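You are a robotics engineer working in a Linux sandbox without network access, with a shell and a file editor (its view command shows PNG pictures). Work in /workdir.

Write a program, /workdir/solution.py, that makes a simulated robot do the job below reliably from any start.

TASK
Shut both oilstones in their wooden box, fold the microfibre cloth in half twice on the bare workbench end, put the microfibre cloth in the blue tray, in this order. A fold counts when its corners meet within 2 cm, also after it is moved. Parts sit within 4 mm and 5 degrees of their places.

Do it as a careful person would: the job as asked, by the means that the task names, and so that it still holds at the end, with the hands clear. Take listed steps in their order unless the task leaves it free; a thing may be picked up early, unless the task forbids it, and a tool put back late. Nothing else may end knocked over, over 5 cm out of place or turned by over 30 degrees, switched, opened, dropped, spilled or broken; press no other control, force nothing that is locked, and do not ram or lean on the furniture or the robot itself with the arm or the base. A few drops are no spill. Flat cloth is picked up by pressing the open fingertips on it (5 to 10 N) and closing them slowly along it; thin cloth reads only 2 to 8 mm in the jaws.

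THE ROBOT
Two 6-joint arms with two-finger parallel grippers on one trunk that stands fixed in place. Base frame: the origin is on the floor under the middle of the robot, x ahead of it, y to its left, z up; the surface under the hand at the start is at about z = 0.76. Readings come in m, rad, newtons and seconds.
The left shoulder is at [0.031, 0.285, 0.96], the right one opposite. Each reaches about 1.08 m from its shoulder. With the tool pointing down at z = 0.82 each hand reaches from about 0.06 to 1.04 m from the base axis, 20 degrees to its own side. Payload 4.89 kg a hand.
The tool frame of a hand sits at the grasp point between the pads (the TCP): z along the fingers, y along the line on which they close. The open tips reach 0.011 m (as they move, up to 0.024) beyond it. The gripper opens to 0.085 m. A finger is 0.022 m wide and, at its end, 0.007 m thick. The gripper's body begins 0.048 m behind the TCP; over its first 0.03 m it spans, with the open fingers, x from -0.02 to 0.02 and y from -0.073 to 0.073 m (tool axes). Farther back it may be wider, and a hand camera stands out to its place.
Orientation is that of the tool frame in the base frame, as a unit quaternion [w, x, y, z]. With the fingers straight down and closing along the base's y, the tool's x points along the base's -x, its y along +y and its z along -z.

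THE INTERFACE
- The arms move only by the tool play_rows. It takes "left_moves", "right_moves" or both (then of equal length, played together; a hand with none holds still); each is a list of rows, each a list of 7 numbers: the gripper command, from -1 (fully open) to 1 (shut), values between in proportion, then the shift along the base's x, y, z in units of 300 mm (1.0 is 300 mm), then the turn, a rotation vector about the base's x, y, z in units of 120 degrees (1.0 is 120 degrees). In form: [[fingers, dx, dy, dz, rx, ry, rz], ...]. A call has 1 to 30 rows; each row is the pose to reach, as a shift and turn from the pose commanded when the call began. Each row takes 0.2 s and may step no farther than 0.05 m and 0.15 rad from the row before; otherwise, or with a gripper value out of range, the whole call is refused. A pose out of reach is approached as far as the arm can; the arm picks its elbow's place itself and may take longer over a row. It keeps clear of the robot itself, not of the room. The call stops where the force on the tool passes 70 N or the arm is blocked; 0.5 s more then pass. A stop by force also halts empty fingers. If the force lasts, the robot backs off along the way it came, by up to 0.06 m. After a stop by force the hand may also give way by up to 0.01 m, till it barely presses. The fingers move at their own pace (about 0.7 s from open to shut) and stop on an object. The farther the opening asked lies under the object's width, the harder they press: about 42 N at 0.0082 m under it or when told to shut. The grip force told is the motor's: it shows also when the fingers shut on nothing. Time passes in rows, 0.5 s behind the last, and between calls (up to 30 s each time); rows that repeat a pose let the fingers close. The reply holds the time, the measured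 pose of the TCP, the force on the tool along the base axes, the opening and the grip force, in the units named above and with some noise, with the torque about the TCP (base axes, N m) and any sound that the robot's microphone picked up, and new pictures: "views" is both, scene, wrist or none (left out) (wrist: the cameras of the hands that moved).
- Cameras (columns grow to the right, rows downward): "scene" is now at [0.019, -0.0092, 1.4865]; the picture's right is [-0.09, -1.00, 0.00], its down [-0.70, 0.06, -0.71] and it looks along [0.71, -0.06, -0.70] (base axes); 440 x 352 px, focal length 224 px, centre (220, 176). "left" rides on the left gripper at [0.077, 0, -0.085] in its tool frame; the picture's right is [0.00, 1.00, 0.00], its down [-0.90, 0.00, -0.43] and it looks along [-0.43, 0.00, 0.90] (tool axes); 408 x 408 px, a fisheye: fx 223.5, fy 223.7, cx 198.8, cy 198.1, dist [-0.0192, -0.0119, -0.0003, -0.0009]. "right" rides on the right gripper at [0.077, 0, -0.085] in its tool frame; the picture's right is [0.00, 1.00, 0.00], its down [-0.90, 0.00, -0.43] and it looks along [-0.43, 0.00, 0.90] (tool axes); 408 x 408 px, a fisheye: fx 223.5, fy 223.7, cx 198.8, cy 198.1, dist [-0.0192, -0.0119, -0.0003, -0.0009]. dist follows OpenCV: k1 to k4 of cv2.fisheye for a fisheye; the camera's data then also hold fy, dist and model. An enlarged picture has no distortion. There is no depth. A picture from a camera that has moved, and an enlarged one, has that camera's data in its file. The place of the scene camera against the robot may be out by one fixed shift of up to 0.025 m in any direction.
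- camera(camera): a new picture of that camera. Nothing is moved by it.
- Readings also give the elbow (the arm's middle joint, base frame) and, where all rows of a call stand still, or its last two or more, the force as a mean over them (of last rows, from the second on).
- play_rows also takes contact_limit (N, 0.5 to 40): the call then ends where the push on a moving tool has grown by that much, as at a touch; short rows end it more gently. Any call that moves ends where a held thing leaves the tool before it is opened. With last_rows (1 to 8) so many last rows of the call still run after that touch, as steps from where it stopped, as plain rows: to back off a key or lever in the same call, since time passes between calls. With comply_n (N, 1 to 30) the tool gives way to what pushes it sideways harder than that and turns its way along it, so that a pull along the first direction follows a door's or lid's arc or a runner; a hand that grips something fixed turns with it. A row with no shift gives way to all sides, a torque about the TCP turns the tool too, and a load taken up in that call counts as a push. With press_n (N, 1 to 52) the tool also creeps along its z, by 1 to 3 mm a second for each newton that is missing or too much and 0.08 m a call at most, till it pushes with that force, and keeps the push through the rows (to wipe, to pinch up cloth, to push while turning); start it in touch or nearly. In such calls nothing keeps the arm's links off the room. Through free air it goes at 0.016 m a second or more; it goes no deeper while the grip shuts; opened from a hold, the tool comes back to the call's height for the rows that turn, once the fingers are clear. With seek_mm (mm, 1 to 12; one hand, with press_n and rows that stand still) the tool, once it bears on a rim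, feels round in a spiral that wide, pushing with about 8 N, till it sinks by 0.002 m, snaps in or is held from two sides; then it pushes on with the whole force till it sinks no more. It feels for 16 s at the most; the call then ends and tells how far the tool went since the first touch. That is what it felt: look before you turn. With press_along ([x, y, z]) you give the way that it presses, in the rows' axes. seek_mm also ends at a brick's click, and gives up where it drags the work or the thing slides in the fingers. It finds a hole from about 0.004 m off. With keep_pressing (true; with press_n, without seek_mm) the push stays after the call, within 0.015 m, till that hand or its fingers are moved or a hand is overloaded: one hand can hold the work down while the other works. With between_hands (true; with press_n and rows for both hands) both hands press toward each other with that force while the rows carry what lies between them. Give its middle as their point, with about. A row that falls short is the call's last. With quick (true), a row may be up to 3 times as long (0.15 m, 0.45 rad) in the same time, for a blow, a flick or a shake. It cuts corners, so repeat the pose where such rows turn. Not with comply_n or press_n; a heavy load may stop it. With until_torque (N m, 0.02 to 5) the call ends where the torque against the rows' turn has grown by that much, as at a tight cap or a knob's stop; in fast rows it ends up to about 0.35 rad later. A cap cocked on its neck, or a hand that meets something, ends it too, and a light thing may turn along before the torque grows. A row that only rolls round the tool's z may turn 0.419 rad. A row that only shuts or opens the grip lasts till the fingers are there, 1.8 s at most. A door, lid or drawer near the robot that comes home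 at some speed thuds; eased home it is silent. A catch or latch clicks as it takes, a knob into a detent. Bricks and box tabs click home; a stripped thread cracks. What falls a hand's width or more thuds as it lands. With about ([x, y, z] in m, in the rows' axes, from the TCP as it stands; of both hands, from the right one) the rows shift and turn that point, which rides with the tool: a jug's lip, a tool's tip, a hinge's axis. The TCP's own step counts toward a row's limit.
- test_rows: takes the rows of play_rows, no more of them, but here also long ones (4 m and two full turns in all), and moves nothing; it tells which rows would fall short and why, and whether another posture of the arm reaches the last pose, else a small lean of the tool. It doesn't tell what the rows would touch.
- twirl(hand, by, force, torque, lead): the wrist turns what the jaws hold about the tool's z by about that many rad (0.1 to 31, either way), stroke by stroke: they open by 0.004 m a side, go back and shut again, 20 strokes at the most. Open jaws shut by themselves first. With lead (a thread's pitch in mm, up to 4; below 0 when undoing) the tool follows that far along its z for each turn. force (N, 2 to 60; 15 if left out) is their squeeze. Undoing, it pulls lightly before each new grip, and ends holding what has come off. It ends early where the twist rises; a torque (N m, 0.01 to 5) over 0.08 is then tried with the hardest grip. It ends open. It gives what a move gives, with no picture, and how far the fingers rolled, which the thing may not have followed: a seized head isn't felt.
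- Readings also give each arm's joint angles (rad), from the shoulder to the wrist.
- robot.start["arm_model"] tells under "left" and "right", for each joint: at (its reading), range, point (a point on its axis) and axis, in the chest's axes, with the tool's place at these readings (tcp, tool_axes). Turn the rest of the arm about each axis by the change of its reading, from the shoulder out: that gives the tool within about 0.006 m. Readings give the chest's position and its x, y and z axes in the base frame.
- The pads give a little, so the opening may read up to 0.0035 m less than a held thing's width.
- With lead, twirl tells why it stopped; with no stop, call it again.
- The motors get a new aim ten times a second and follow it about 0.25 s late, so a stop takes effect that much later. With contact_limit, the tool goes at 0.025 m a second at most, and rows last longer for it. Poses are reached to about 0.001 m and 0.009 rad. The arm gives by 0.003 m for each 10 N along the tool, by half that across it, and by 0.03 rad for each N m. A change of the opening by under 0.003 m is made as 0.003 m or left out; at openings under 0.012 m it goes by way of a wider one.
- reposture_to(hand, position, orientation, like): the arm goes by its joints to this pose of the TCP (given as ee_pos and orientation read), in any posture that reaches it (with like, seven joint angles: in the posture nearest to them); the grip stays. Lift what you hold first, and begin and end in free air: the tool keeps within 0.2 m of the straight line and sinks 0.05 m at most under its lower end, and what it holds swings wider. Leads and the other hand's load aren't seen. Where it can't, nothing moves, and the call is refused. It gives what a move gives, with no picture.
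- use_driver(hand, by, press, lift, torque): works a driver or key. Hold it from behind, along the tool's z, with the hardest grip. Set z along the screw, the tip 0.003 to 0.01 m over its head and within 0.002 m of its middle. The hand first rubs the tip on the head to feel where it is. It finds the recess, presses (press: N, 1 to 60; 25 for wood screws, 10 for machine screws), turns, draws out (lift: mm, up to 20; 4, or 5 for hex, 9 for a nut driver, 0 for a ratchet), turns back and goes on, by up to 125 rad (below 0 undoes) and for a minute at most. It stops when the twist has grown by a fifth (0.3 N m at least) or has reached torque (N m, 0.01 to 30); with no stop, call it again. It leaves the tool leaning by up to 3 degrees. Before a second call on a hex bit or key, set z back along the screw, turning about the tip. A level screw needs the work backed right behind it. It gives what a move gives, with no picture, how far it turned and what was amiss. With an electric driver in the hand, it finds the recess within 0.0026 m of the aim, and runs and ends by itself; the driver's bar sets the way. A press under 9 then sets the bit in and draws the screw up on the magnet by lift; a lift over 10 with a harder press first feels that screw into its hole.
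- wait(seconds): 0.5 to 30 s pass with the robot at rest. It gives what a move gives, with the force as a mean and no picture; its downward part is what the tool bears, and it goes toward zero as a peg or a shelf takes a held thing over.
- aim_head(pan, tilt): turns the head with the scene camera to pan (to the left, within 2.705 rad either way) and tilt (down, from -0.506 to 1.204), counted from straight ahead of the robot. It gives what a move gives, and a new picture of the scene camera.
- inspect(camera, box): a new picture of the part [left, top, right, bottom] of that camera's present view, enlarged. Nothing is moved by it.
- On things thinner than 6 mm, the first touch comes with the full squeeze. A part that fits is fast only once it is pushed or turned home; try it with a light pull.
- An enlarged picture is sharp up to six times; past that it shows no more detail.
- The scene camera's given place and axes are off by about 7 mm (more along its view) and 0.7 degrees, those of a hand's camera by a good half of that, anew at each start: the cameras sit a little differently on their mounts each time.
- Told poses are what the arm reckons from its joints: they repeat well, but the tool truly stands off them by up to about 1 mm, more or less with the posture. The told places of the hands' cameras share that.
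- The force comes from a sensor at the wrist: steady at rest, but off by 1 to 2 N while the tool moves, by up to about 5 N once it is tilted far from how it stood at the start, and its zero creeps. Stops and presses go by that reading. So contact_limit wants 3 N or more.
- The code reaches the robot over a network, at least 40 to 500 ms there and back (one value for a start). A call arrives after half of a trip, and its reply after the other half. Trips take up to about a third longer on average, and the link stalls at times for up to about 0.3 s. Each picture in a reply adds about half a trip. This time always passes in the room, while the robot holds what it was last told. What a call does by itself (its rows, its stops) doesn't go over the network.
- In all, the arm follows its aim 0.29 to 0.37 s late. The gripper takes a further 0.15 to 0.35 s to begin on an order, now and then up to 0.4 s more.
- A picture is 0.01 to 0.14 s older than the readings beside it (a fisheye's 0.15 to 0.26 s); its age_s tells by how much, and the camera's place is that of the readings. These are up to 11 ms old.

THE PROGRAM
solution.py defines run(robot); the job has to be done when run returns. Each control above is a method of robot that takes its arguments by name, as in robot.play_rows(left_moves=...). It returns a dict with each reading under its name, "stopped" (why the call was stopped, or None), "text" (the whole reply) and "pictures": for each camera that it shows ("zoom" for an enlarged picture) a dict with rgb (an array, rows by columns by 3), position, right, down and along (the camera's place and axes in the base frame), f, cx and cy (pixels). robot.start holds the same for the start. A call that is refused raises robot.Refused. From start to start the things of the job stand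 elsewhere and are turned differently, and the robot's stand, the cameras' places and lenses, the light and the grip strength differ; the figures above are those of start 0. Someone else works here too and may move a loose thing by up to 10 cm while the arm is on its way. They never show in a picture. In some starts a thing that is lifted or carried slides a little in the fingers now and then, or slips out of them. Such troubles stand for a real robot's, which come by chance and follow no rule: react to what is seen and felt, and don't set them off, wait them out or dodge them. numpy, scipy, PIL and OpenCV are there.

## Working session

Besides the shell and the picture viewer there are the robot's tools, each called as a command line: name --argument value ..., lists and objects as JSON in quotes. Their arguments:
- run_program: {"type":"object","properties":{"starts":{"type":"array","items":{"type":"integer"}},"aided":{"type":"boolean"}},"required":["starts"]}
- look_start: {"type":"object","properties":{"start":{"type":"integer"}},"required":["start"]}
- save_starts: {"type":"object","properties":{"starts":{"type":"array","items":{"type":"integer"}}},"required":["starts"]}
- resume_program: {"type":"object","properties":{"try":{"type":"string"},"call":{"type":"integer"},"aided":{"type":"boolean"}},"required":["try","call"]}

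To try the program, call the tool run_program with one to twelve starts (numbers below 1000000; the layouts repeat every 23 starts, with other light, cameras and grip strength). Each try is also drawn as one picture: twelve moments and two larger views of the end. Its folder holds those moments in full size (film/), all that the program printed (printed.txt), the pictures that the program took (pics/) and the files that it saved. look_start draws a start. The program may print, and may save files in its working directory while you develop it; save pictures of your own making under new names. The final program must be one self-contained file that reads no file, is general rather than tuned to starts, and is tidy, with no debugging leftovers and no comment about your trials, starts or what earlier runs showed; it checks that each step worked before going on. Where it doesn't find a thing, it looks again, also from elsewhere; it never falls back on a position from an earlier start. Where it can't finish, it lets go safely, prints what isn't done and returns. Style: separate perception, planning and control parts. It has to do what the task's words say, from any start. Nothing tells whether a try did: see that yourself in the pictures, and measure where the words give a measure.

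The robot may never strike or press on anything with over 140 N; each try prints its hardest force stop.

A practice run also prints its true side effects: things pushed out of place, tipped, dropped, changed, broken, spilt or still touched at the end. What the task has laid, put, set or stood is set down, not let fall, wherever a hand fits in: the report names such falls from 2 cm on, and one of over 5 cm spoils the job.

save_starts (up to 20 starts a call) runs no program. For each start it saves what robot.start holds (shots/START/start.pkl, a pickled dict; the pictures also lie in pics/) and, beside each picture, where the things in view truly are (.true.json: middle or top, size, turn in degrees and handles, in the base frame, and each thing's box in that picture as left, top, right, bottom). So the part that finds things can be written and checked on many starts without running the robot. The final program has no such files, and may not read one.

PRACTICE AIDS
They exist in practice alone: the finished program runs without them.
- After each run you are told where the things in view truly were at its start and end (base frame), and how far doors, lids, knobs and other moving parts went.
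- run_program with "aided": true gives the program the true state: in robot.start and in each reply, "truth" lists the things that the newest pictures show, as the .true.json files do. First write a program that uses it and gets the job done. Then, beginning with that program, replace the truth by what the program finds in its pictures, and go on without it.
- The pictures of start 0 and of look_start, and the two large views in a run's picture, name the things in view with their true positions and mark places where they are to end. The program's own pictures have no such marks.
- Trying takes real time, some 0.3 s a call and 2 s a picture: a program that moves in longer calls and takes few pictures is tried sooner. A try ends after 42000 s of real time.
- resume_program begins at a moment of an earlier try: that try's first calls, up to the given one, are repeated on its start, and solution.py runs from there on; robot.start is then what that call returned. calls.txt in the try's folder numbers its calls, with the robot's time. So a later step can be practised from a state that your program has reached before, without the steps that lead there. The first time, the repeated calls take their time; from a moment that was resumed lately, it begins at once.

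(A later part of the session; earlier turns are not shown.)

```bash
cd /workdir && cat solution.py | sed -n 1,520p
```

```text
"""Shut both oilstones in their box, fold the cloth twice and lay it in the tray.

Units are metres and radians, in the robot's base frame. Poses are 4x4 matrices.
The file goes through geometry, perception, planning and control, then the job.
"""
from contextlib import suppress
from dataclasses import dataclass
from functools import partial
from itertools import combinations, product

import cv2
import numpy as np
from scipy import ndimage
from scipy.optimize import least_squares
from scipy.spatial.distance import pdist
from scipy.spatial.transform import Rotation

HANDS = ("left", "right")
SIDE = {"left": 1.0, "right": -1.0}
UP = np.array([0.0, 0.0, 1.0])
OPEN = 0.085
CAMERA = (0.077, 0.0, 0.085)    # how far a hand's camera is behind and above its TCP

BENCH = 0.76
TRAY_FLOOR = BENCH + 0.004
STACK = 0.032                   # the height of the box with the stones in it
CARRY_HEIGHT = BENCH + 0.047
DROP = 0.019                    # how high over its seat a part is before it is lowered by feel
GATHERED = 0.016                # how far a pinch draws the cloth toward the pinched edge
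THINNEST = 0.0015               # the least opening at which shut fingers have cloth between them
WHITE = 252.0                   # the level at which the cameras saturate


@dataclass(frozen=True)
class Part:
    """A thing of known size. Its frame is in the middle of its underside, x along its length."""
    name: str
    size: tuple
    tint: tuple                     # red over green and green over blue, in logarithms, against the bench
    evidence: float = 0.0           # the share of its edges that must show before it counts as seen
    mistakable: float = 0.0         # the turn that leaves it looking much the same
    bevel: float = 0.0009
    pockets: tuple = ()             # (middle, length, width, height of the floor) of each pocket in its top
    seat: tuple = (0.0, 0.0, 0.0)   # where it belongs, in the frame of the box
    grip_depth: float = 0.0         # how far the fingertips reach below its top


CLOTH = Part("microfibre cloth", (0.323, 0.323, 0.003), (-0.175, -0.255))
HALVED = Part("cloth folded once", (0.162, 0.326, 0.011), CLOTH.tint)
QUARTERED = Part("cloth folded twice", (0.166, 0.166, 0.018), CLOTH.tint)
TRAY = Part("blue tray", (0.232, 0.232, 0.020), (-0.43, -0.50), 0.65, bevel=0.002)
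BOX = Part("wooden box", (0.156, 0.054, 0.018), (0.22, 0.35), 0.56, np.pi,
           pockets=((-0.030, 0.082, 0.042, 0.008), (0.045, 0.052, 0.042, 0.008)))
LONG_STONE = Part("long oilstone", (0.080, 0.040, 0.024), (0.45, 0.28), 0.64,
                  bevel=0.002, seat=(-0.030, 0.0, 0.008), grip_depth=0.012)
SHORT_STONE = Part("short oilstone", (0.050, 0.040, 0.024), (-0.125, -0.145), 0.60, np.pi / 2,
                   bevel=0.002, seat=(0.045, 0.0, 0.008), grip_depth=0.012)
LID = Part("wooden lid", (0.156, 0.054, 0.023), (0.23, 0.34), 0.62, seat=(0.0, 0.0, 0.018), grip_depth=0.017)


class Trouble(Exception):
    """A step did not work out."""


# ================================================================ geometry

def unit(vector):
    return np.asarray(vector, float) / np.linalg.norm(vector)


def direction(yaw):
    return np.array([np.cos(yaw), np.sin(yaw), 0.0])


def bearing(vector):
    return np.arctan2(vector[1], vector[0])


def nearest_angle(angle, reference, period):
    """The angle, give or take whole periods, that lies nearest to the reference."""
    return reference + (angle - reference + period / 2) % period - period / 2


def transform(shift=(0, 0, 0), turn=(0, 0, 0)):
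    pose = np.eye(4)
    pose[:3, :3] = Rotation.from_rotvec(turn).as_matrix()
    pose[:3, 3] = shift
    return pose


def flat_pose(position, yaw):
    return transform(position, yaw * UP)


def yaw_of(pose):
    return bearing(pose[:3, 0])


def tilt_of(pose):
    return np.arccos(min(abs(pose[2, 2]), 1.0))


def apply(pose, points):
    return np.asarray(points, float) @ pose[:3, :3].T + pose[:3, 3]


def shifted(pose, shift):
    return transform(shift) @ pose


def turned(pose, turn, about):
    """The pose, turned by a rotation vector about a point."""
    return transform(about, turn) @ transform(-np.asarray(about)) @ pose


def both_ways(pose):
    return pose, pose @ transform(turn=np.pi * UP)


def turned_like(pose, other):
    """The pose, or the same one end for end, whichever points more like another."""
    return max(both_ways(pose), key=lambda way: way[:3, 0] @ other[:3, 0])


def seat_in(box, part):
    return box @ transform(part.seat)


def corners_of(part, pose):
    """The corners of a part's top, anticlockwise from the near left one."""
    return apply(pose, np.array([[-0.5, 0.5, 1], [-0.5, -0.5, 1], [0.5, -0.5, 1], [0.5, 0.5, 1]]) * part.size)


def pose_of(corners):
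    """The pose on the bench of a rectangle, from its corners."""
    ahead, left = corners[2:].sum(0) - corners[:2].sum(0), corners[::3].sum(0) - corners[1:3].sum(0)
    return flat_pose((*corners.mean(0)[:2], BENCH), bearing(ahead + np.cross(left, UP)))


def overlaps(part, pose, point, margin=0.0):
    """Whether a point lies over a part, seen from above."""
    return bool((abs(apply(np.linalg.inv(pose), point)[:2]) < np.array(part.size[:2]) / 2 + margin).all())


def tool_pose(position, yaw, tilt=(0.0, 0.0)):
    """Fingers down, closing across the yaw, the camera behind; then tilted about x and y."""
    return transform(position, (*tilt, 0.0)) @ transform(turn=yaw * UP) @ np.diag([-1.0, 1.0, -1.0, 1.0])


def tool_coordinates(pose):
    """The inverse of tool_pose: x, y, z, yaw and the two tilts."""
    axis = np.cross(-UP, pose[:3, 2])
    tilt = axis * tilt_of(pose) / max(np.linalg.norm(axis), 1e-9)
    upright = transform(turn=-tilt) @ pose
    return np.array([*pose[:3, 3], bearing(-upright[:3, 0]), *tilt[:2]])


def fingertip(opening):
    """How far the fingertips reach beyond the TCP."""
    return float(np.interp(opening, [0.02, 0.04, 0.054, 0.07, OPEN], [0.0238, 0.0223, 0.0198, 0.0159, 0.0107]))


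# ================================================================ perception

@dataclass
class Calibration:
    """What has been learned about a camera: how it truly sits, and the colour in which it shows the bench."""
    mount: tuple = (0.0,) * 6
    wood: tuple = (0.0,) * 3


class View:
    """One picture, with the camera that took it and the blocks that stand in its way."""

    def __init__(self, picture, calibration=Calibration(), blocks=()):
        self.picture = picture
        self.calibration = calibration
        self.blocks = list(blocks)
        self.rgb = np.asarray(picture["rgb"], np.float32)
        self.told = np.eye(4)
        self.told[:3] = np.transpose([picture[key] for key in ("right", "down", "along", "position")])
        self.pose = self.told @ transform(calibration.mount[:3], calibration.mount[3:])
        self.eye = self.pose[:3, 3]

    def behind(self, *blocks):
        return View(self.picture, self.calibration, self.blocks + list(blocks))

    def pixels(self, points):
        """Where points show in the picture; far outside it if they don't."""
        picture = self.picture
        x, y, z = np.moveaxis((points - self.eye) @ self.pose[:3, :3], -1, 0)
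        radius = np.hypot(x, y) + 1e-12
        angle = np.arctan2(radius, z)
        if picture.get("model") == "fisheye":
            spread = np.where(angle < 0.98, angle * np.polyval([*picture["dist"][::-1], 1.0], angle ** 2), 100.0)
        else:
            spread = np.tan(np.minimum(angle, 1.5))
        return np.stack([picture["cx"] - 0.5 + picture["f"] * x * spread / radius,
                         picture["cy"] - 0.5 + picture.get("fy", picture["f"]) * y * spread / radius], -1)

    def sees(self, points):
        height, width = self.rgb.shape[:2]
        u, v = np.moveaxis(self.pixels(points), -1, 0)
        seen = (u > 1) & (v > 1) & (u < width - 2) & (v < height - 2)
        for pose, low, high in self.blocks:
            into = np.linalg.inv(pose)
            eye = apply(into, self.eye)
            rays = apply(into, points) - eye + 1e-12
            a, b = (low - eye) / rays, (high - eye) / rays
            enter, leave = np.minimum(a, b).max(-1), np.maximum(a, b).min(-1)
            seen &= ~((enter < leave) & (enter > 0) & (enter < 1))
        return seen

    def sample(self, pixels):
        pixels = pixels.astype(np.float32)
        return cv2.remap(self.rgb, pixels[..., 0], pixels[..., 1], cv2.INTER_LINEAR, borderMode=cv2.BORDER_REPLICATE)

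    def tints(self, rgb):
        """Red over green and green over blue, in logarithms, against the bench: the same in sun and shade."""
        return -np.diff(np.log(rgb + 4.0) - self.calibration.wood)

    def off_tint(self, rgb, tint=(0.0, 0.0)):
        """How far colours are from a tint, which strong light washes out toward white."""
        colour = np.exp(np.add(self.calibration.wood, (tint[0], 0.0, -tint[1])))
        darkest = np.minimum(rgb.min(-1) + 4.0, 0.96 * WHITE)
        light = darkest / (1 - (darkest / WHITE) ** 5) ** 0.2 / colour[rgb.argmin(-1)]
        full = light[..., None] * colour
        own = self.tints(full / (1 + (full / WHITE) ** 5) ** 0.2 - 4.0)
        tints = self.tints(rgb)
        depth = (tints * own).sum(-1) / ((own ** 2).sum(-1) + 1e-9)
        return np.linalg.norm(tints - depth.clip(0.7, 1.3)[..., None] * own, axis=-1)


class Map:
    """A level square of the world as a view shows it; rows run along x, columns along y."""

    def __init__(self, view, centre, height, size, step):
        self.step = step
        self.origin = np.array([centre[0] - size / 2, centre[1] - size / 2, height])
        cells = np.arange(round(size / step) + 1)
        self.points = self.place(np.stack(np.meshgrid(cells, cells, indexing="ij"), -1))
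        self.rgb = view.sample(view.pixels(self.points))
        self.seen = view.sees(self.points)
        self.view = view

    def off_tint(self, tint=(0.0, 0.0)):
        return self.view.off_tint(cv2.GaussianBlur(self.rgb, (0, 0), 0.8), tint)

    def place(self, cells):
        cells = np.asarray(cells, float)
        return self.origin + self.step * np.concatenate([cells, np.zeros_like(cells[..., :1])], -1)


def gripper_blocks(tool, opening):
    """Rough blocks around the body and the fingers of a gripper."""
    inner, tip = opening / 2, fingertip(opening)
    blocks = [((-0.040, -0.066, -0.10), (0.038, 0.066, -0.067))]
    for low, high in (((-0.012, inner - 0.001, tip - 0.040), (0.012, inner + 0.010, tip + 0.001)),
                      ((-0.015, inner + 0.004, tip - 0.055), (0.015, inner + 0.022, tip - 0.018)),
                      ((-0.021, inner + 0.001, -0.07), (0.021, inner + 0.034, tip - 0.040)),
                      ((-0.021, inner / 2 + 0.002, -0.07), (0.021, 0.075, -0.044)),
                      ((-0.021, 0.0, -0.07), (0.021, 0.075, -0.055))):
        blocks += [(low, high), ((low[0], -high[1], low[2]), (high[0], -low[1], high[2]))]
    return [(tool, np.array(low), np.array(high)) for low, high in blocks]


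def part_block(part, pose, margin=0.002):
    half = np.array([part.size[0] / 2, part.size[1] / 2, 0.0])
    return pose, -half - margin, half + part.size[2] * UP + margin


def grain(area):
    """The fine pattern of a map, freed from light and shade."""
    grey = np.log(area.rgb.mean(-1) + 8.0)
    fine = cv2.GaussianBlur(grey, (0, 0), 1.0) - cv2.GaussianBlur(grey, (0, 0), 4.0)
    return fine / np.sqrt(cv2.GaussianBlur(fine ** 2, (0, 0), 8.0) + 1e-4)


def peak_of(scores):
    """The top of a grid of scores, between the cells, and its sharpness as a matrix; None at the border."""
    i, j = np.unravel_index(scores.argmax(), scores.shape)
    if min(i, j) < 1 or max(i, j) > len(scores) - 2:
        return None
    near = scores[i - 1:i + 2, j - 1:j + 2]
    slope = np.array([near[2, 1] - near[0, 1], near[1, 2] - near[1, 0]]) / 2
    mixed = (near[0, 0] + near[2, 2] - near[0, 2] - near[2, 0]) / 4
    bend = -np.array([[np.diff(near[:, 1], 2)[0], mixed], [mixed, np.diff(near[1], 2)[0]]])
    if np.linalg.eigvalsh(bend)[0] < 1e-3:
        return None
    return np.array([i, j]) + np.linalg.solve(bend, slope), np.linalg.cholesky(bend).T


def matching_spots(first, second, reach, half=16):
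    """Spots where two maps of the bare bench show the same grain: (in one, in the other, weight)."""
    patterns = grain(first), grain(second)
    bare = [area.seen & (area.off_tint() < 0.2) for area in (first, second)]
    usable = cv2.erode((bare[0] & bare[1]).astype(np.uint8), np.ones((2 * half + 1,) * 2))
    far = half + reach
    for i, j in product(range(far, len(usable) - far, half), repeat=2):
        if usable[i, j]:
            scores = cv2.matchTemplate(patterns[1][i - far:i + far + 1, j - far:j + far + 1],
                                       patterns[0][i - half:i + half + 1, j - half:j + half + 1], cv2.TM_CCOEFF_NORMED)
            peak = peak_of(scores) if scores.max() > 0.6 else None
            if peak:
                yield first.place((i, j)), second.place(peak[0] + (i, j) - reach), peak[1]


def bench_colour(views, centre):
    """The colour of the bench, in logarithms: the warmest one that covers much of it, taken out of the glare."""
    maps = [Map(view, centre, BENCH, 0.6, 0.005) for view in views]
    colours = np.log(np.concatenate([area.rgb[area.seen] for area in maps]) + 4.0)
    warmth = colours[:, 0] - colours[:, 2]
    wood = colours[abs(warmth - np.percentile(warmth, 82)) < 0.1]
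    return np.median(wood[wood[:, 0] <= max(np.log(0.75 * WHITE), np.percentile(wood[:, 0], 15))], axis=0)


def calibrate(views):
    """Learn about a hand's camera from views of the bench: it sits so that they agree. None if too few spots match."""
    mount = np.zeros(6)
    centre = np.mean([view.eye for view in views], axis=0)
    wood = bench_colour(views, centre)
    for step, reach in ((0.002, 10), (0.0012, 4)):
        views = [View(view.picture, Calibration(mount, wood), view.blocks) for view in views]
        maps = [Map(view, centre, BENCH, 0.55, step) for view in views]
        pairs, rays, weights = [], [], []
        for a, b in combinations(range(len(views)), 2):
            for here, there, weight in matching_spots(maps[a], maps[b], reach):
                pairs.append((a, b))
                rays.append([(spot - views[k].eye) @ views[k].pose[:3, :3] for k, spot in ((a, here), (b, there))])
                weights.append(weight)
        if len(pairs) < 40:
            return None
        rays, weights = np.array(rays), np.array(weights)
        told = np.array([view.told for view in views])[np.array(pairs)]

        def misses(guess):
            poses = told @ transform(guess[:3], guess[3:])
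            eyes, ways = poses[..., :3, 3], np.einsum("...ij,...j", poses[..., :3, :3], rays)
            spots = eyes + ways * (BENCH - eyes[..., 2:]) / ways[..., 2:]
            apart = np.einsum("...ij,...j", weights, (spots[:, 0] - spots[:, 1])[:, :2])
            return np.append(apart / 0.0002, guess / np.repeat([0.01, 0.02], 3))

        for loss in ("soft_l1", "cauchy"):
            mount = least_squares(misses, mount, loss=loss, x_scale=0.001).x
    return Calibration(mount, wood)


def bell(value, width):
    return np.exp(-0.5 * (value / width) ** 2)


def block_edges(middle, size, count=20):
    """Points along the twelve edges of a block, each with the normals of the two faces that meet there."""
    for along, first, second in ((0, 1, 2), (1, 0, 2), (2, 0, 1)):
        steps = np.linspace(-0.41, 0.41, count // 4 if along == 2 else count)[:, None] * size[along] * np.eye(3)[along]
        for a, b in product((-1, 1), repeat=2):
            normals = a * np.eye(3)[first], b * np.eye(3)[second]
            yield middle + steps + sum(normals) * np.array(size) / 2, normals


def visible_edges(part, eye):
    """Points on the edges of a part that face an eye, in the part's frame: (points, directions, on the outline)."""
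    edges = []
    for points, normals in block_edges(part.size[2] / 2 * UP, part.size):
        back, front = sorted(normals, key=lambda normal: (eye - points[0]) @ normal)
        away, toward = (eye - points[0]) @ back, (eye - points[0]) @ front
        if away > 0:
            edges += [(points[2 * k::4] - part.bevel * normals[k], np.cross(back, front), False) for k in (0, 1)]
        elif toward > 0:
            bulge = unit(toward * back - away * front) - back - front
            edges.append((points + part.bevel * bulge, np.cross(back, front), True))
    for middle, length, width, floor in part.pockets:
        centre = np.array([middle, 0.0, (floor + part.size[2]) / 2])
        for points, normals in block_edges(centre, (length, width, part.size[2] - floor), 12):
            at_rim = points + (eye - points) * (part.size[2] - points[:, 2:]) / (eye[2] - points[:, 2:])
            open_to_eye = (abs(at_rim - centre)[:, :2] < (length / 2 - 0.002, width / 2 - 0.002)).all(-1)
            edges.append((points if normals[1][2] > 0 else points[open_to_eye], np.cross(*normals), False))
    counts = [len(edge[0]) for edge in edges]
    points, directions, outer = zip(*edges)
    return np.concatenate(points), np.repeat(directions, counts, axis=0), np.repeat(outer, counts)


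def edge_marks(view, part, points, directions, outer, reach, count=6):
    """Across each edge point of a part: (the normal in the picture, offsets of edges there, their strengths).

    An edge of the outline counts fully where the part's tint ends at it, any other where the tint goes on."""
    pixels = view.pixels(points)
    tangents = view.pixels(points + 0.001 * directions) - pixels
    normals = tangents[:, ::-1] * (1, -1) / (np.linalg.norm(tangents, axis=1, keepdims=True) + 1e-9)
    offsets = np.arange(-reach - 2, reach + 2.1, 0.5)
    lines = pixels[:, None] + offsets[:, None] * normals[:, None]
    along = normals[:, None, ::-1] * (1, -1)
    profile = np.mean([view.sample(lines + k * along) for k in (-2.4, -1.2, 0, 1.2, 2.4)], axis=0)
    level = ndimage.gaussian_filter1d(profile, 4.0, axis=1) + 12.0
    slope = ndimage.gaussian_filter1d(profile, 1.4, axis=1, order=1) / level
    strength = 2 * np.hypot(slope.mean(-1), 1.5 * (slope[..., 0] - slope[..., 2]))
    before, here, after = strength[:, :-2], strength[:, 1:-1], strength[:, 2:]
    places = offsets[1:-1] + 0.25 * np.clip((after - before) / (2 * here - before - after + 1e-9), -1, 1)
    strength = np.where((here > before) & (here >= after), here ** 2 / (here ** 2 + 0.06 ** 2), 0.0)
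    off = np.pad(view.off_tint(ndimage.gaussian_filter1d(profile, 1.5, axis=1), part.tint), ((0, 0), (5, 5)), "edge")
    inside, outside = off[:, :-12], off[:, 12:]
    ending = bell(inside, 0.2) * np.clip((outside - inside) / 0.08, 0, 1)
    strength *= 0.5 + 0.5 * np.where(outer[:, None], ending, bell(np.maximum(inside, outside), 0.15))
    best = np.argsort(-strength, axis=1)[:, :count]
    return normals, np.take_along_axis(places, best, 1), np.take_along_axis(strength, best, 1)


def shown_edges(view, part, pose, load):
    """For a part and for each one seated in it: it, and its edges that a view can see, in the first part's frame."""
    eye = apply(np.linalg.inv(pose), view.eye)
    for solid in (part, *load):
        seat = np.zeros(3) if solid is part else np.array(solid.seat)
        points, directions, outer = visible_edges(solid, eye - seat)
        others = [part_block(other, seat_in(pose, other)) for other in load if other is not solid]
        keep = view.behind(*others).sees(apply(pose, points + seat))
        if solid is not part:
            keep &= points[:, 2] + seat[2] > part.size[2] + 0.002
        if keep.any():
            yield solid, points[keep] + seat, directions[keep], outer[keep]


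def best_change(rates, offsets, strengths, guesses, drift):
    """From many guesses, the change of a pose that puts most model points on edges: (change, share of the points)."""
    def support(changes, width):
        return strengths * bell(offsets - (changes @ rates.T)[..., None], width)

    for width, kept in ((2.2, 100), (1.5, 60), (1.0, 20), (1.0, 5), (0.7, 2), (0.7, 1), (0.7, 1)):
        weights = support(guesses, width)
        weights = weights[np.argsort(0.01 * ((drift + guesses) ** 2).sum(-1) - weights.max(-1).mean(-1))[:kept]] / 2
        stiffness = np.einsum("gn,ni,nj->gij", weights.sum(-1), rates, rates, optimize=True) + np.eye(6)
        guesses = np.linalg.solve(stiffness, ((weights * offsets).sum(-1) @ rates - drift)[..., None])[..., 0]
    return guesses[0], support(guesses, 1.0).max(-1).mean()


def fit_edges(view, part, pose, spread, load=()):
    """Move a part, with those seated in it, till its edges lie on edges of a picture: (pose, share that do).

    The spread tells how far off the pose may be, as shifts and turns about the part's middle."""
    middle, drift = transform(part.size[2] / 2 * UP), np.zeros(6)

    def moved(change):
        return pose @ middle @ transform(*np.split((drift + change) * spread, 2)) @ np.linalg.inv(middle)

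    for tries, scatter in ((1000, 1.3), (200, 0.5), (1, 0.0)):
        now, marks = moved(0), []
        for solid, points, directions, outer in shown_edges(view, part, now, load):
            flow = np.stack([view.pixels(apply(moved(0.01 * axis), points)) - view.pixels(apply(now, points))
                             for axis in np.eye(6)], -1).clip(-1, 1) / 0.01
            reach = np.clip(2.5 * scatter * np.linalg.norm(flow, axis=(1, 2)).mean(), 5, 30)
            normals, offsets, strengths = edge_marks(view, solid, apply(now, points), directions @ now[:3, :3].T,
                                                     outer, reach)
            marks.append((np.einsum("ni,nij->nj", normals, flow), offsets, strengths))
        if sum(len(mark[0]) for mark in marks) < 25:
            return pose, 0.0
        guesses = scatter * np.random.default_rng(0).normal(size=(tries, 6)) * np.linspace(0, 1, tries)[:, None] ** 0.3
        change, share = best_change(*map(np.concatenate, zip(*marks)), guesses, drift)
        drift = drift + change
    return moved(0), share


def patches(view, part, centre, span, contrast=0.2):
    """Places where a view shows a patch of a part's size and tint with some contrast, best first."""
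    step = max(min(part.size[:2]) / 24, 0.003)
    area = Map(view, centre, BENCH + part.size[2] / 2, span + part.size[0], step)
    like = bell(area.off_tint(part.tint), 0.09) - 0.4 * bell(area.off_tint(), 0.05) - 0.3
    like = (like * area.seen).astype(np.float32)
    half = np.array(part.size[:2]) / 2
    reach = int(np.hypot(*half) / step) + 5
    grid = np.stack(np.meshgrid(*[np.arange(-reach, reach + 1) * step] * 2, indexing="ij"), -1)
    yaws, scores = np.radians(np.arange(0, 180, 5)), []
    for yaw in yaws:
        beyond = (abs(grid @ flat_pose((0, 0, 0), yaw)[:2, :2]) - half).max(-1) / step
        inside, around = (beyond < 0) & (beyond > -8), (beyond > 1) & (beyond < 4)
        kernel = inside / inside.sum() - around / around.sum()
        scores.append(cv2.filter2D(like, -1, kernel, borderType=cv2.BORDER_CONSTANT))
    best, turn = np.max(scores, axis=0), np.argmax(scores, axis=0)
    tops = np.argwhere((best == ndimage.maximum_filter(best, 9)) & (best > contrast))
    return [flat_pose(area.place((i, j)) - part.size[2] / 2 * UP, yaws[turn[i, j]])
            for i, j in sorted(tops, key=lambda top: -best[tuple(top)])]


def fit_lying(view, part, guess, load=(), spread=0.006):
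    return fit_edges(view, part, guess, spread * np.array([1, 1, 0, 0, 0, 2 / part.size[0]]), load)


def fit_leaning(view, part, guess):
    """Fit a part that may have come to rest on something."""
    spread = (0.006, 0.006, 0.005, 0.12, 0.012 / part.size[0], 0.012 / part.size[0])
    return fit_edges(view, part, fit_edges(view, part, shifted(guess, 0.008 * UP), spread)[0], np.array(spread) / 2)


def fit_held(view, part, guess):
    """Fit a part in the fingers, where it may have slid or swung."""
    return fit_edges(view, part, guess, (0.004, 0.0005, 0.005, 0.003, 0.08, 0.003))


def likely_poses(view, part, centre, span, load=()):
    """Poses on the bench, in a square about a centre, at which a view may show a part with its load."""
    marker = LID if LID in load else LONG_STONE if LONG_STONE in load else part
    offset = np.eye(4) if marker is part else transform((-marker.seat[0], 0.0, 0.0))
    return [pose @ transform(turn=turn * UP) @ offset
            for pose in patches(view, marker, centre, span)[:4] for turn in {0.0, part.mistakable}]


def edge_strength(view, points):
    """Along rows of points, 1 mm apart, that lead out of the cloth: how much each looks like its edge.

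    Light and shade hardly change a tint, so the edge is the first step in tint on the way out.
    It leads away from the cloth's tint or, in any light, to something warmer that has less blue in it.
    The steps are complex numbers, so that those of a true edge add up and those of the grain cancel."""
    def rise(values):
        return np.roll(values, -4, axis=1) - np.roll(values, 4, axis=1)

    rgb = cv2.GaussianBlur(view.sample(view.pixels(points)), (0, 0), 1.0)
    tints, off = view.tints(rgb) @ (1, 1j), view.off_tint(rgb, CLOTH.tint)
    step = ndimage.gaussian_filter1d(tints, 1.5, axis=1, order=1)
    strayed = np.pad(abs(tints[:, 14:] - tints[:, :-14]), ((0, 0), (14, 0)))
    within = bell(np.roll(off + 0.5 * np.maximum.accumulate(strayed, axis=1), 4, axis=1), 0.1)
    leaving = (rise(off) > 0) | (rise(tints.real + tints.imag) > 0.15) & (rise(rgb[..., 2]) < 0)
    seen = ndimage.minimum_filter1d(view.sees(points), 9, axis=1, mode="constant")
```

```bash
cd /workdir && cat solution.py | sed -n 520,1000p
```

```text
    seen = ndimage.minimum_filter1d(view.sees(points), 9, axis=1, mode="constant")
    return step / np.hypot(abs(step), 0.025) * within * leaving * seen


def cloth_edge(view, start, way, outward, reach):
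    """The likeliest straight edge of the cloth from near a point along a way: (a point, its way, its strength)."""
    steps, offsets = np.arange(0.010, 0.085, 0.002), np.arange(-reach - 0.006, reach + 0.006, 0.001)
    strength = edge_strength(view, start + steps[:, None, None] * way + offsets[:, None] * outward)
    rows, columns = np.indices(strength.shape)
    slopes, rises = np.linspace(-0.3, 0.3, 31), (steps[:, None] - steps.mean()) / 0.001
    scores = [ndimage.map_coordinates(strength, [rows, columns + slope * rises], order=1).mean(0) for slope in slopes]
    scores = abs(ndimage.gaussian_filter(scores, 1.0)) * bell(slopes, 0.6)[:, None]
    i, j = np.unravel_index(scores.argmax(), scores.shape)
    return start + steps.mean() * way + offsets[j] * outward, unit(way + slopes[i] * outward), scores[i, j]


def cloth_corner(view, corners, index, evidence):
    """Where one of the cloth's corners truly is, given all four roughly; None if its edges show too weakly."""
    corner = corners[index]
    ways = [unit(corners[(index + side) % 4] - corner) for side in (1, -1)]
    for reach in (0.030, 0.008):
        edges = [cloth_edge(view, corner, way, side * np.cross(way, UP), reach) for way, side in zip(ways, (1, -1))]
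        (first, second), ways, strengths = zip(*edges)
        if min(strengths) < evidence:
            return None
        corner = first + ways[0] * np.cross(second - first, ways[1])[2] / np.cross(*ways)[2]
    return corner


def misshape(shape, corners):
    """By how much the sides and diagonals of an outline differ from those of a shape."""
    return abs(pdist(corners) - pdist(corners_of(shape, np.eye(4)))).max()


def bare_share(view, corners):
    """The share of the area within an outline that looks more like the bench than like the cloth."""
    a, b = np.meshgrid(*[np.linspace(0.06, 0.94, 60)] * 2)
    points = np.stack([(1 - a) * (1 - b), a * (1 - b), a * b, (1 - a) * b], -1) @ corners
    rgb = cv2.GaussianBlur(view.sample(view.pixels(points)), (0, 0), 1.0)
    return np.mean(view.sees(points) & (view.off_tint(rgb, CLOTH.tint) > view.off_tint(rgb) + 0.04))


def outlines(view, shape, last, span):
    """Outlines that may be the cloth's in a given shape, somewhere around its last pose: (misfit, corners).

    Where glare swallows one corner the other three will do, if they fit the shape more closely."""
    period = np.pi / 2 if shape.size[0] == shape.size[1] else np.pi
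    for pose in (*patches(view, shape, last[:3, 3], span)[:2], last):
        rough = corners_of(shape, flat_pose((*pose[:2, 3], BENCH), nearest_angle(yaw_of(pose), yaw_of(last), period)))
        found = [cloth_corner(view, rough, index, 0.12) for index in range(4)]
        corners = np.array([np.full(3, np.nan) if corner is None else corner for corner in found])
        yield misshape(shape, corners), corners
        for index in range(4):
            completed = corners.copy()
            completed[index] = corners[index - 1] - corners[index - 2] + corners[index - 3]
            yield misshape(shape, completed) + 0.01, completed


def find_cloth(view, shapes, last, span):
    """The one of some shapes that best fits the cloth in a view, and its corners; None if none fits."""
    fits = [(misfit, shape, corners) for shape in shapes for misfit, corners in outlines(view, shape, last, span)
            if misfit < 0.024 and bare_share(view, corners) < 0.04]
    return min(fits, key=lambda fit: fit[0])[1:] if fits else None


# ================================================================ planning

def route(poses, step):
    """Tool poses along straight legs through the given ones, no more than a step apart."""
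    stops = [tool_coordinates(pose) for pose in poses]
    path = []
    for start, end in zip(stops, stops[1:]):
        change = end - start
        count = int(max(np.linalg.norm(change[:3]) / step, np.linalg.norm(change[3:]) / 0.13)) + 1
        for k in range(1, count + 1):
            at = start + change * k / count
            path.append(tool_pose(at[:3], at[3], at[4:]))
    return path


class Arm:
    """What an arm can reach, and how far its wrist stands out to the side."""

    def __init__(self, start, hand):
        model = start["arm_model"][hand]
        points, axes = np.array(model["point"]), np.array(model["axis"])
        links = points[3] - points[1], points[4] - points[3]
        self.side = SIDE[hand]
        self.shoulder = np.array(start["chest position"]) + points[0]
        self.length = sum(np.linalg.norm(np.cross(link, axes[1])) for link in links)
        self.offset = (points[6] - points[0]) @ axes[1]
        self.wrist_length = abs((points[6] - points[5]) @ axes[5])
        self.hand_length = abs((np.array(model["tcp"]) - points[5]) @ axes[6])
        self.known_free = self.side * self.wrist(tool_pose(start[f"{hand}_ee_pos"], 0.0))[1]

    def outward(self, point):
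        return bearing(point - self.shoulder)

    def wrist(self, pose):
        """Where the forearm ends for a pose of the tool."""
        flange = pose[:3, 3] - self.hand_length * pose[:3, 2]
        pan = self.outward(flange) - np.arcsin(self.offset / max(np.hypot(*(flange - self.shoulder)[:2]), 0.2))
        across = direction(pan + np.pi / 2)
        return flange - self.offset * across - self.wrist_length * unit(np.cross(pose[:3, 2], across))

    def spare(self, pose):
        """By how much the arm stays short of being straight."""
        return self.length - np.linalg.norm(self.wrist(pose) - self.shoulder)

    def sticks_out(self, pose):
        """How much farther to the side, where a wall may be, the wrist is than it has to be or has been."""
        upright = self.side * self.wrist(tool_pose(pose[:3, 3], 0.0))[1]
        return max(self.side * self.wrist(pose)[1] - max(upright, self.known_free), 0.0)

    def leaning(self, pose, lean, about):
        return turned(pose, lean * direction(self.outward(about) - np.pi / 2), about)

    def lean_needed(self, pose, about, spare):
        for lean in np.radians(np.arange(0.0, 45.0, 0.5)):
            if self.spare(self.leaning(pose, lean, about)) >= spare:
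                return lean
        raise Trouble("it lies out of reach")

    def within(self, pose, about=None, spare=0.006):
        """The pose, leaning outward about a point no more than the arm needs to get there."""
        about = pose[:3, 3] if about is None else about
        return self.leaning(pose, self.lean_needed(pose, about, spare), about)


def hold_on(part, lean):
    """The tool's pose in the frame of a part that it holds across the width, leaning along the length."""
    tips = (part.size[2] - part.grip_depth + 0.011 * np.sin(lean)) * UP
    return turned(tool_pose(tips + fingertip(part.size[1]) * UP, 0.0), (0.0, -lean, 0.0), tips)


def awkwardness(arm, tool):
    """A cost for having the tool at a pose where it should not have to lean any further."""
    point = tool[:3, 3]
    twist = abs(tool_coordinates(tool)[3] - arm.outward(point))
    return (5 * arm.lean_needed(tool, point, 0.003) + 40 * arm.sticks_out(tool)
            + 0.02 * twist + 10 * max(twist - 2.2, 0.0))


def plan_hold(arm, part, source, target):
    """Which way round to take a part and to put it down, and how to hold it: (source, target, hold)."""
    def cost(choice):
        start, end, lean = choice
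        hold = hold_on(part, lean)
        return lean + awkwardness(arm, start @ hold) + awkwardness(arm, shifted(end @ hold, 0.015 * UP))

    start, end, lean = min(product(both_ways(source), both_ways(target), np.radians(range(0, 18, 2))), key=cost)
    return start, end, hold_on(part, lean)


def plan_nudges(arm, seat, rings):
    """Shifts to try where a part meets the rim of its seat: none, then ring by ring, those toward the robot first."""
    outward = direction(arm.outward(seat[:3, 3]))
    yield np.zeros(3)
    for reach, turn in ((0.0012, 0.0), (0.0016, np.pi / 4), (0.0023, 0.0))[:rings]:
        yield from sorted((reach * direction(yaw_of(seat) + turn + k * np.pi / 2) for k in range(4)), key=outward.dot)


def viewpoint(arm, point, height, yaw):
    """The tool's pose that has its camera at a height over the bench, with a point in the clear part of the picture."""
    position = np.array([*point[:2], BENCH + height - CAMERA[2]]) + (CAMERA[0] - 0.12 * height) * direction(yaw)
    return arm.within(tool_pose(position, yaw), spare=0.015)


def search_views(arm, point, yaw, height):
    """Where to look for a thing from, and how widely: straight above, then higher, then from around."""
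    yield viewpoint(arm, point, height, yaw), 1.5 * height
    yield viewpoint(arm, point, height + 0.10, 0.0), 0.6
    for dx, dy, turn in ((-0.10, 0.10, 0.5), (0.08, 0.12, -0.5), (-0.12, 0.0, 0.0), (0.0, 0.0, 1.2)):
        yield viewpoint(arm, point + (dx, -arm.side * dy, 0.0), height + 0.04, -arm.side * turn), 0.7


def calibration_poses(arm, centre):
    """Poses over a point, or as near to it as is handy, that differ in place, height and yaw."""
    centre = centre - max(np.hypot(*(centre - arm.shoulder)[:2]) - 0.78, 0.0) * direction(arm.outward(centre))
    return [arm.within(tool_pose((centre[0] + dx, centre[1] + arm.side * dy, BENCH + 0.16 + dz), -arm.side * yaw))
            for dx, dy, dz, yaw in ((0.0, 0.06, 0.08, 0.0), (0.02, -0.02, 0.0, 1.2),
                                    (0.10, -0.04, 0.05, 0.0), (0.02, 0.04, 0.0, -1.2))]


@dataclass(frozen=True)
class Grip:
    """Where a hand takes the cloth for a fold."""
    hand: str
    corner: int     # the corner that it carries
    target: int     # the corner that this is to meet
    turn: float     # the hand's yaw against the cloth's
    ahead: float    # how far ahead of the corner the hand is


@dataclass(frozen=True)
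class Fold:
    """How the cloth is folded in half."""
    result: Part
    grips: tuple
    way: float      # the direction in which the flap goes over, against the cloth's yaw
    short: float    # how far short of the other edge the fingers let go, as the pinched cloth springs out
    aside: float    # how far to the left the flap is laid, as it will have the shorter way round the next crease
    release: float  # the height of the fingertips as they let go
    bite: float     # the least opening at which the fingers have got all layers


FOLDS = {CLOTH: Fold(HALVED, (Grip("left", 0, 3, -np.pi / 2, 0.02), Grip("right", 1, 2, np.pi / 2, 0.02)),
                     way=0.0, short=0.033, aside=0.006, release=0.014, bite=THINNEST),
         HALVED: Fold(QUARTERED, (Grip("left", 2, 3, 0.0, -0.078),),
                      way=np.pi / 2, short=0.029, aside=0.0, release=0.022, bite=0.0044)}


def pinch_pose(point, yaw, height):
    """The tool's pose with the tips of its shut fingers at a height over a point of the bench."""
    return tool_pose((*point[:2], BENCH + height + fingertip(0.0)), yaw)


def scoop_pose(point, yaw, heading):
    """A pinch on a thick edge that faces along a heading, tilted so that the outer finger gets the lowest layer too."""
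    return turned(pinch_pose(point, yaw, 0.0), 0.21 * direction(heading + np.pi / 2), point)


def fold_pose(fold, grip, yaw, corner, beyond, height):
    """The pose of a hand in a fold, by a corner of the cloth and some way beyond it along the flap's way."""
    point = corner + grip.ahead * direction(yaw + grip.turn) + beyond * direction(yaw + fold.way)
    return pinch_pose(point, yaw + grip.turn, height)


def landmark(tool, corners):
    """Which of the cloth's corners lies nearest to the camera of a hand, and so clear of its fingers."""
    return np.linalg.norm(corners - apply(tool, (CAMERA[0], CAMERA[1], -CAMERA[2])), axis=1).argmin()


def arch(start, end, rise=0.105, count=22):
    """Poses from one to another over a hump."""
    shares = np.linspace(0, 1, count + 1)[1:]
    heights = np.interp(shares, (0, 0.15, 0.35, 0.5, 0.65, 0.85, 1), (0, 0.45, 0.9, 1, 0.9, 0.45, 0))
    return [shifted(start, share * (end - start)[:3, 3] + rise * height * UP) for share, height in zip(shares, heights)]


def tow_curve(start, heading, end, final, first, second, bow):
    """The middles and headings of something that is towed along a cubic curve, bowed toward the robot."""
    s = np.linspace(0, 1, 60)[:, None]
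    a, b = start + first * direction(heading), end - second * direction(final)
    middles = ((1 - s) ** 3 * start + 3 * s * (1 - s) ** 2 * a + 3 * s ** 2 * (1 - s) * b + s ** 3 * end
               - 16 * s ** 2 * (1 - s) ** 2 * bow * direction(0.0))
    return middles, np.unwrap(bearing(np.gradient(middles, axis=0, edge_order=2).T))


def plan_tow(start, heading, tray, box, front):
    """How to tow the folded cloth round the box and squarely into the tray, without leaving the bench at its front."""
    distance = np.linalg.norm(tray[:3, 3] - start)
    if distance < 0.15:
        return np.linspace(start, tray[:3, 3]), np.full(50, heading)
    obstacle = apply(box, np.array(list(product(np.linspace(-0.5, 0.5, 7), (-0.5, 0.5), [0.0]))) * BOX.size)

    def cost(curve):
        middles, headings = curve
        steps = np.linalg.norm(np.diff(middles, axis=0), axis=1)
        offsets = ((obstacle - middles[:, None]) @ (1, 1j, 0)) * np.exp(-1j * headings)[:, None]
        clearance = np.maximum(abs(offsets.real), abs(offsets.imag)).min() - QUARTERED.size[0] / 2
        skew = nearest_angle(headings[-1] - yaw_of(tray), 0.0, np.pi / 2)
        return (100 * max(0.03 - clearance, 0.0) + 30 * max(front + 0.07 - middles[:, 0].min(), 0.0) + 4 * skew ** 2
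                + 0.1 * (np.diff(headings) ** 2 / steps).sum() + steps.sum())

    finals = [nearest_angle(yaw_of(tray), side, np.pi / 2) + skew
              for side in (heading, heading + np.pi / 2) for skew in np.linspace(-0.3, 0.3, 7)]
    lengths = distance * np.linspace(0.15, 0.9, 6)
    return min((tow_curve(start, heading, tray[:3, 3], *choice)
                for choice in product(finals, lengths, lengths, (0.0, 0.03, 0.06, 0.09))), key=cost)


def tow_poses(grip, middles, headings):
    """The tool's poses that tow the cloth along a curve: low over the bench, above the tray's rim, then down."""
    leads = np.linspace(0.065, 0.052, len(middles))     # of the hand on the cloth's middle, which catches up at last
    points = middles + [lead * direction(heading) for lead, heading in zip(leads, headings)]
    gone = np.append(0.0, np.linalg.norm(np.diff(points, axis=0), axis=1).cumsum())
    poses, first = [], grip[2, 3] - fingertip(0.0) - BENCH
    for at in np.linspace(0, gone[-1], int(gone[-1] / 0.013) + 2)[1:]:
        x, y, heading = (np.interp(at, gone, values) for values in (points[:, 0], points[:, 1], headings))
        height = min(np.interp(at, (0, 0.05, 0.15), (first, max(first, 0.031), 0.046)),
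                     np.interp(gone[-1] - at, (0, 0.06, 0.12), (0.021, 0.036, 0.046)))
        poses.append(pinch_pose((x, y), tool_coordinates(grip)[3] + heading - headings[0], height))
    return route([grip, poses[0]], 0.015) + poses[1:]


# ================================================================ control

class Rig:
    """The two arms and their cameras, driven by poses."""

    def __init__(self, robot):
        self.robot = robot
        self.reading = robot.start
        self.jaws = {hand: OPEN for hand in HANDS}
        self.aims = {hand: self.tool(hand) for hand in HANDS}
        self.arms = {hand: Arm(robot.start, hand) for hand in HANDS}
        self.calibrations = {camera: Calibration() for camera in (*HANDS, "scene")}

    def tool(self, hand):
        w, x, y, z = self.reading[f"{hand}_orientation"]
        return transform(self.reading[f"{hand}_ee_pos"], Rotation.from_quat([x, y, z, w]).as_rotvec())

    def width(self, hand):
        return self.reading[f"{hand}_width"]

    def play(self, paths, **options):
        """Run paths, lists of (pose, opening) by hand, side by side. True if something stopped them."""
        length = max(map(len, paths.values()))
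        paths = {hand: path + path[-1:] * (length - len(path)) for hand, path in paths.items()}
        for first in range(0, length, 30):
            pieces = {hand: path[first:first + 30] for hand, path in paths.items()}
            rows = {f"{hand}_moves": [self.row(self.aims[hand], *stop) for stop in piece]
                    for hand, piece in pieces.items()}
            try:
                self.reading = self.robot.play_rows(**rows, **options)
            except self.robot.Refused as refusal:
                raise Trouble(f"a move was refused ({refusal})") from refusal
            for hand, piece in pieces.items():
                aim, self.jaws[hand] = piece[-1]
                self.track(hand, aim, bool(self.reading["stopped"]) or "press_n" in options)
            if self.reading["stopped"]:
                return True
        return False

    def track(self, hand, aim, lost):
        """Keep an estimate of the commanded pose, which rows count from; single readings scatter about it."""
        aim = tool_coordinates(aim)
        miss = tool_coordinates(self.tool(hand)) - aim
        at = aim + miss * (1.0 if lost or np.linalg.norm(miss[:3]) > 0.003 else 0.35)
        self.aims[hand] = tool_pose(at[:3], at[3], at[4:])

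    @staticmethod
    def row(origin, pose, opening):
        shift = (pose[:3, 3] - origin[:3, 3]) / 0.3
        turn = Rotation.from_matrix(pose[:3, :3] @ origin[:3, :3].T).as_rotvec() / np.radians(120)
        return [float(value) for value in (1 - 2 * min(opening, OPEN) / OPEN, *shift, *turn)]

    def move_together(self, goals, opening=None, step=0.04, settle=0, **options):
        """Move hands through lists of poses. True if something stopped them."""
        paths = {}
        for hand, poses in goals.items():
            path = route([self.aims[hand], *poses], step)
            paths[hand] = [(pose, self.jaws[hand] if opening is None else opening)
                           for pose in path + path[-1:] * settle]
        return self.play(paths, **options)

    def move(self, hand, *poses, **options):
        return self.move_together({hand: poses}, **options)

    def travel(self, goals, opening=None, floor=BENCH + 0.10):
        """Bring empty hands to poses, staying above a height on the way."""
        def raised(hand, pose):
            return self.arms[hand].within(shifted(pose, max(floor - pose[2, 3], 0.0) * UP))

        legs = {hand: [raised(hand, self.aims[hand]), raised(hand, goal), goal] for hand, goal in goals.items()}
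        if self.move_together(legs, opening, settle=1):
            raise Trouble(f"the arm was stopped on its way ({self.reading['stopped']})")

    def feel(self, hand, pose, force):
        """Go slowly and straight toward a pose. True if the tool touched something."""
        way = unit((pose - self.aims[hand])[:3, 3])
        touched = self.move(hand, pose, step=0.004, contact_limit=force)
        if touched:
            self.aims[hand] = shifted(pose, way * (way @ (self.tool(hand) - pose)[:3, 3]))
        return touched

    def set_jaws(self, hands, opening):
        self.move_together({hand: [self.aims[hand]] for hand in hands}, opening, settle=2)

    def pinch(self, hands):
        """Press the open fingertips on what they touch, and draw them slowly together."""
        openings = np.arange(self.jaws[hands[0]], 0.0, -0.008)
        self.play({hand: [(self.aims[hand], opening) for opening in (*openings[[0, 0, 0]], *openings, *[0.0] * 5)]
                   for hand in hands}, press_n=7)

    def withdraw(self, hands, opening, rise=0.05):
        """Let go, and lift the hands clear."""
        self.set_jaws(hands, opening)
        goals = {hand: [self.arms[hand].within(shifted(self.aims[hand], rise * UP))] for hand in hands}
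        self.move_together(goals, step=0.02)

    def park(self, *hands):
        """Raise hands and take them back in front of their shoulders."""
        goals = {hand: tool_pose((0.5, SIDE[hand] * 0.33, BENCH + 0.29), 0.0) for hand in hands}
        self.travel(goals, OPEN, BENCH + 0.20)

    def stand_down(self):
        """Set down whatever the hands still hold, and take them clear."""
        for hand in HANDS:
            if self.jaws[hand] == 0.0:
                self.feel(hand, shifted(self.aims[hand], (BENCH - self.aims[hand][2, 3]) * UP), 4)
                self.withdraw([hand], 0.06)
        self.park(*HANDS)

    def look(self, camera):
        picture = self.robot.camera(camera=camera)["pictures"][camera]
        blocks = gripper_blocks(self.tool(camera), self.width(camera)) if camera in HANDS else ()
        return View(picture, self.calibrations[camera], blocks)

    def look_from(self, hand, pose):
        self.travel({hand: pose}, OPEN)
        return self.look(hand)


# ================================================================ the job

class Workbench:
    """What is known of the things on the bench, and how to find out."""

    def __init__(self, rig):
        self.rig = rig
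        self.poses = {}
        self.load = ()      # the parts that are seated in the box

    def floor(self, part, point):
        """The height of what lies under a part at a point."""
        if part not in (TRAY, BOX):
            if overlaps(BOX, self.poses[BOX], point):
                return BENCH + (STACK if self.load and part is LID else BOX.size[2])
            if overlaps(TRAY, self.poses[TRAY], point):
                return TRAY_FLOOR
        return BENCH

    def wide_views(self, point):
        """Views of the bench around a point: from the head, from each hand held high, and with the head turned."""
        rig = self.rig
        yield rig.look("scene")
        for hand in reversed(HANDS):
            rig.park(*HANDS)
            yield rig.look_from(hand, viewpoint(rig.arms[hand], point, 0.45, 0.0))
        rig.park(*HANDS)
        for pan in (0.0, -0.4, 0.4):
            rig.robot.aim_head(pan=pan, tilt=0.72)
            yield rig.look("scene")

    def overview(self):
        """Find the tray and the cloth roughly."""
        ahead = np.array([0.72, -0.05, BENCH])
        for view in self.wide_views(ahead):
            view = View(view.picture, Calibration(wood=bench_colour([view], ahead)), view.blocks)
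            trays, cloths = patches(view, TRAY, ahead, 0.8, 0.4), patches(view, CLOTH, ahead, 0.6, 0.55)
            if trays and cloths:
                return trays[0], cloths[0]
        raise Trouble("the tray and the cloth are not to be seen")

    def survey(self):
        """Learn where things are, and how the right hand's camera sits."""
        self.poses[TRAY], cloth = self.overview()
        self.poses[CLOTH] = flat_pose(cloth[:3, 3], 0.0)
        self.rig.park("left")
        self.calibrate("right")
        self.poses[BOX] = flat_pose(self.between() + (0.10, 0.0, 0.0), 0.0)
        self.locate(BOX, 0.33)
        self.locate(BOX)
        self.poses.update({part: self.poses[TRAY] for part in (LONG_STONE, SHORT_STONE, LID)})

    def between(self):
        """A point of the bench between the tray and the cloth."""
        return 0.55 * self.poses[TRAY][:3, 3] + 0.45 * self.poses[CLOTH][:3, 3]

    def calibrate(self, hand):
        views = []
        for back in (0.05, 0.10):
            views += [self.rig.look_from(hand, pose)
                      for pose in calibration_poses(self.rig.arms[hand], self.between() - (back, 0.0, 0.0))]
            calibration = calibrate(views)
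            if calibration:
                self.rig.calibrations[hand] = calibration
                return
        raise Trouble(f"the bench shows too little grain to check the {hand} camera by")

    def spot(self, view, part, span=0.24, leaning=False, expected=False):
        """Look for a part in a view, at its last place and around it. True if it is there.

        Less evidence will do for a part that is just where it is expected."""
        last, load = self.poses[part], self.load if part is BOX else ()
        starts = [flat_pose((*pose[:2, 3], self.floor(part, pose[:3, 3])), yaw_of(pose))
                  for pose in (last, *likely_poses(view, part, last[:3, 3], span, load))
                  if not load or pose[:3, 0] @ last[:3, 0] > 0]
        fits = [(*fit_lying(view, part, start, load), 0.0) for start in starts]
```

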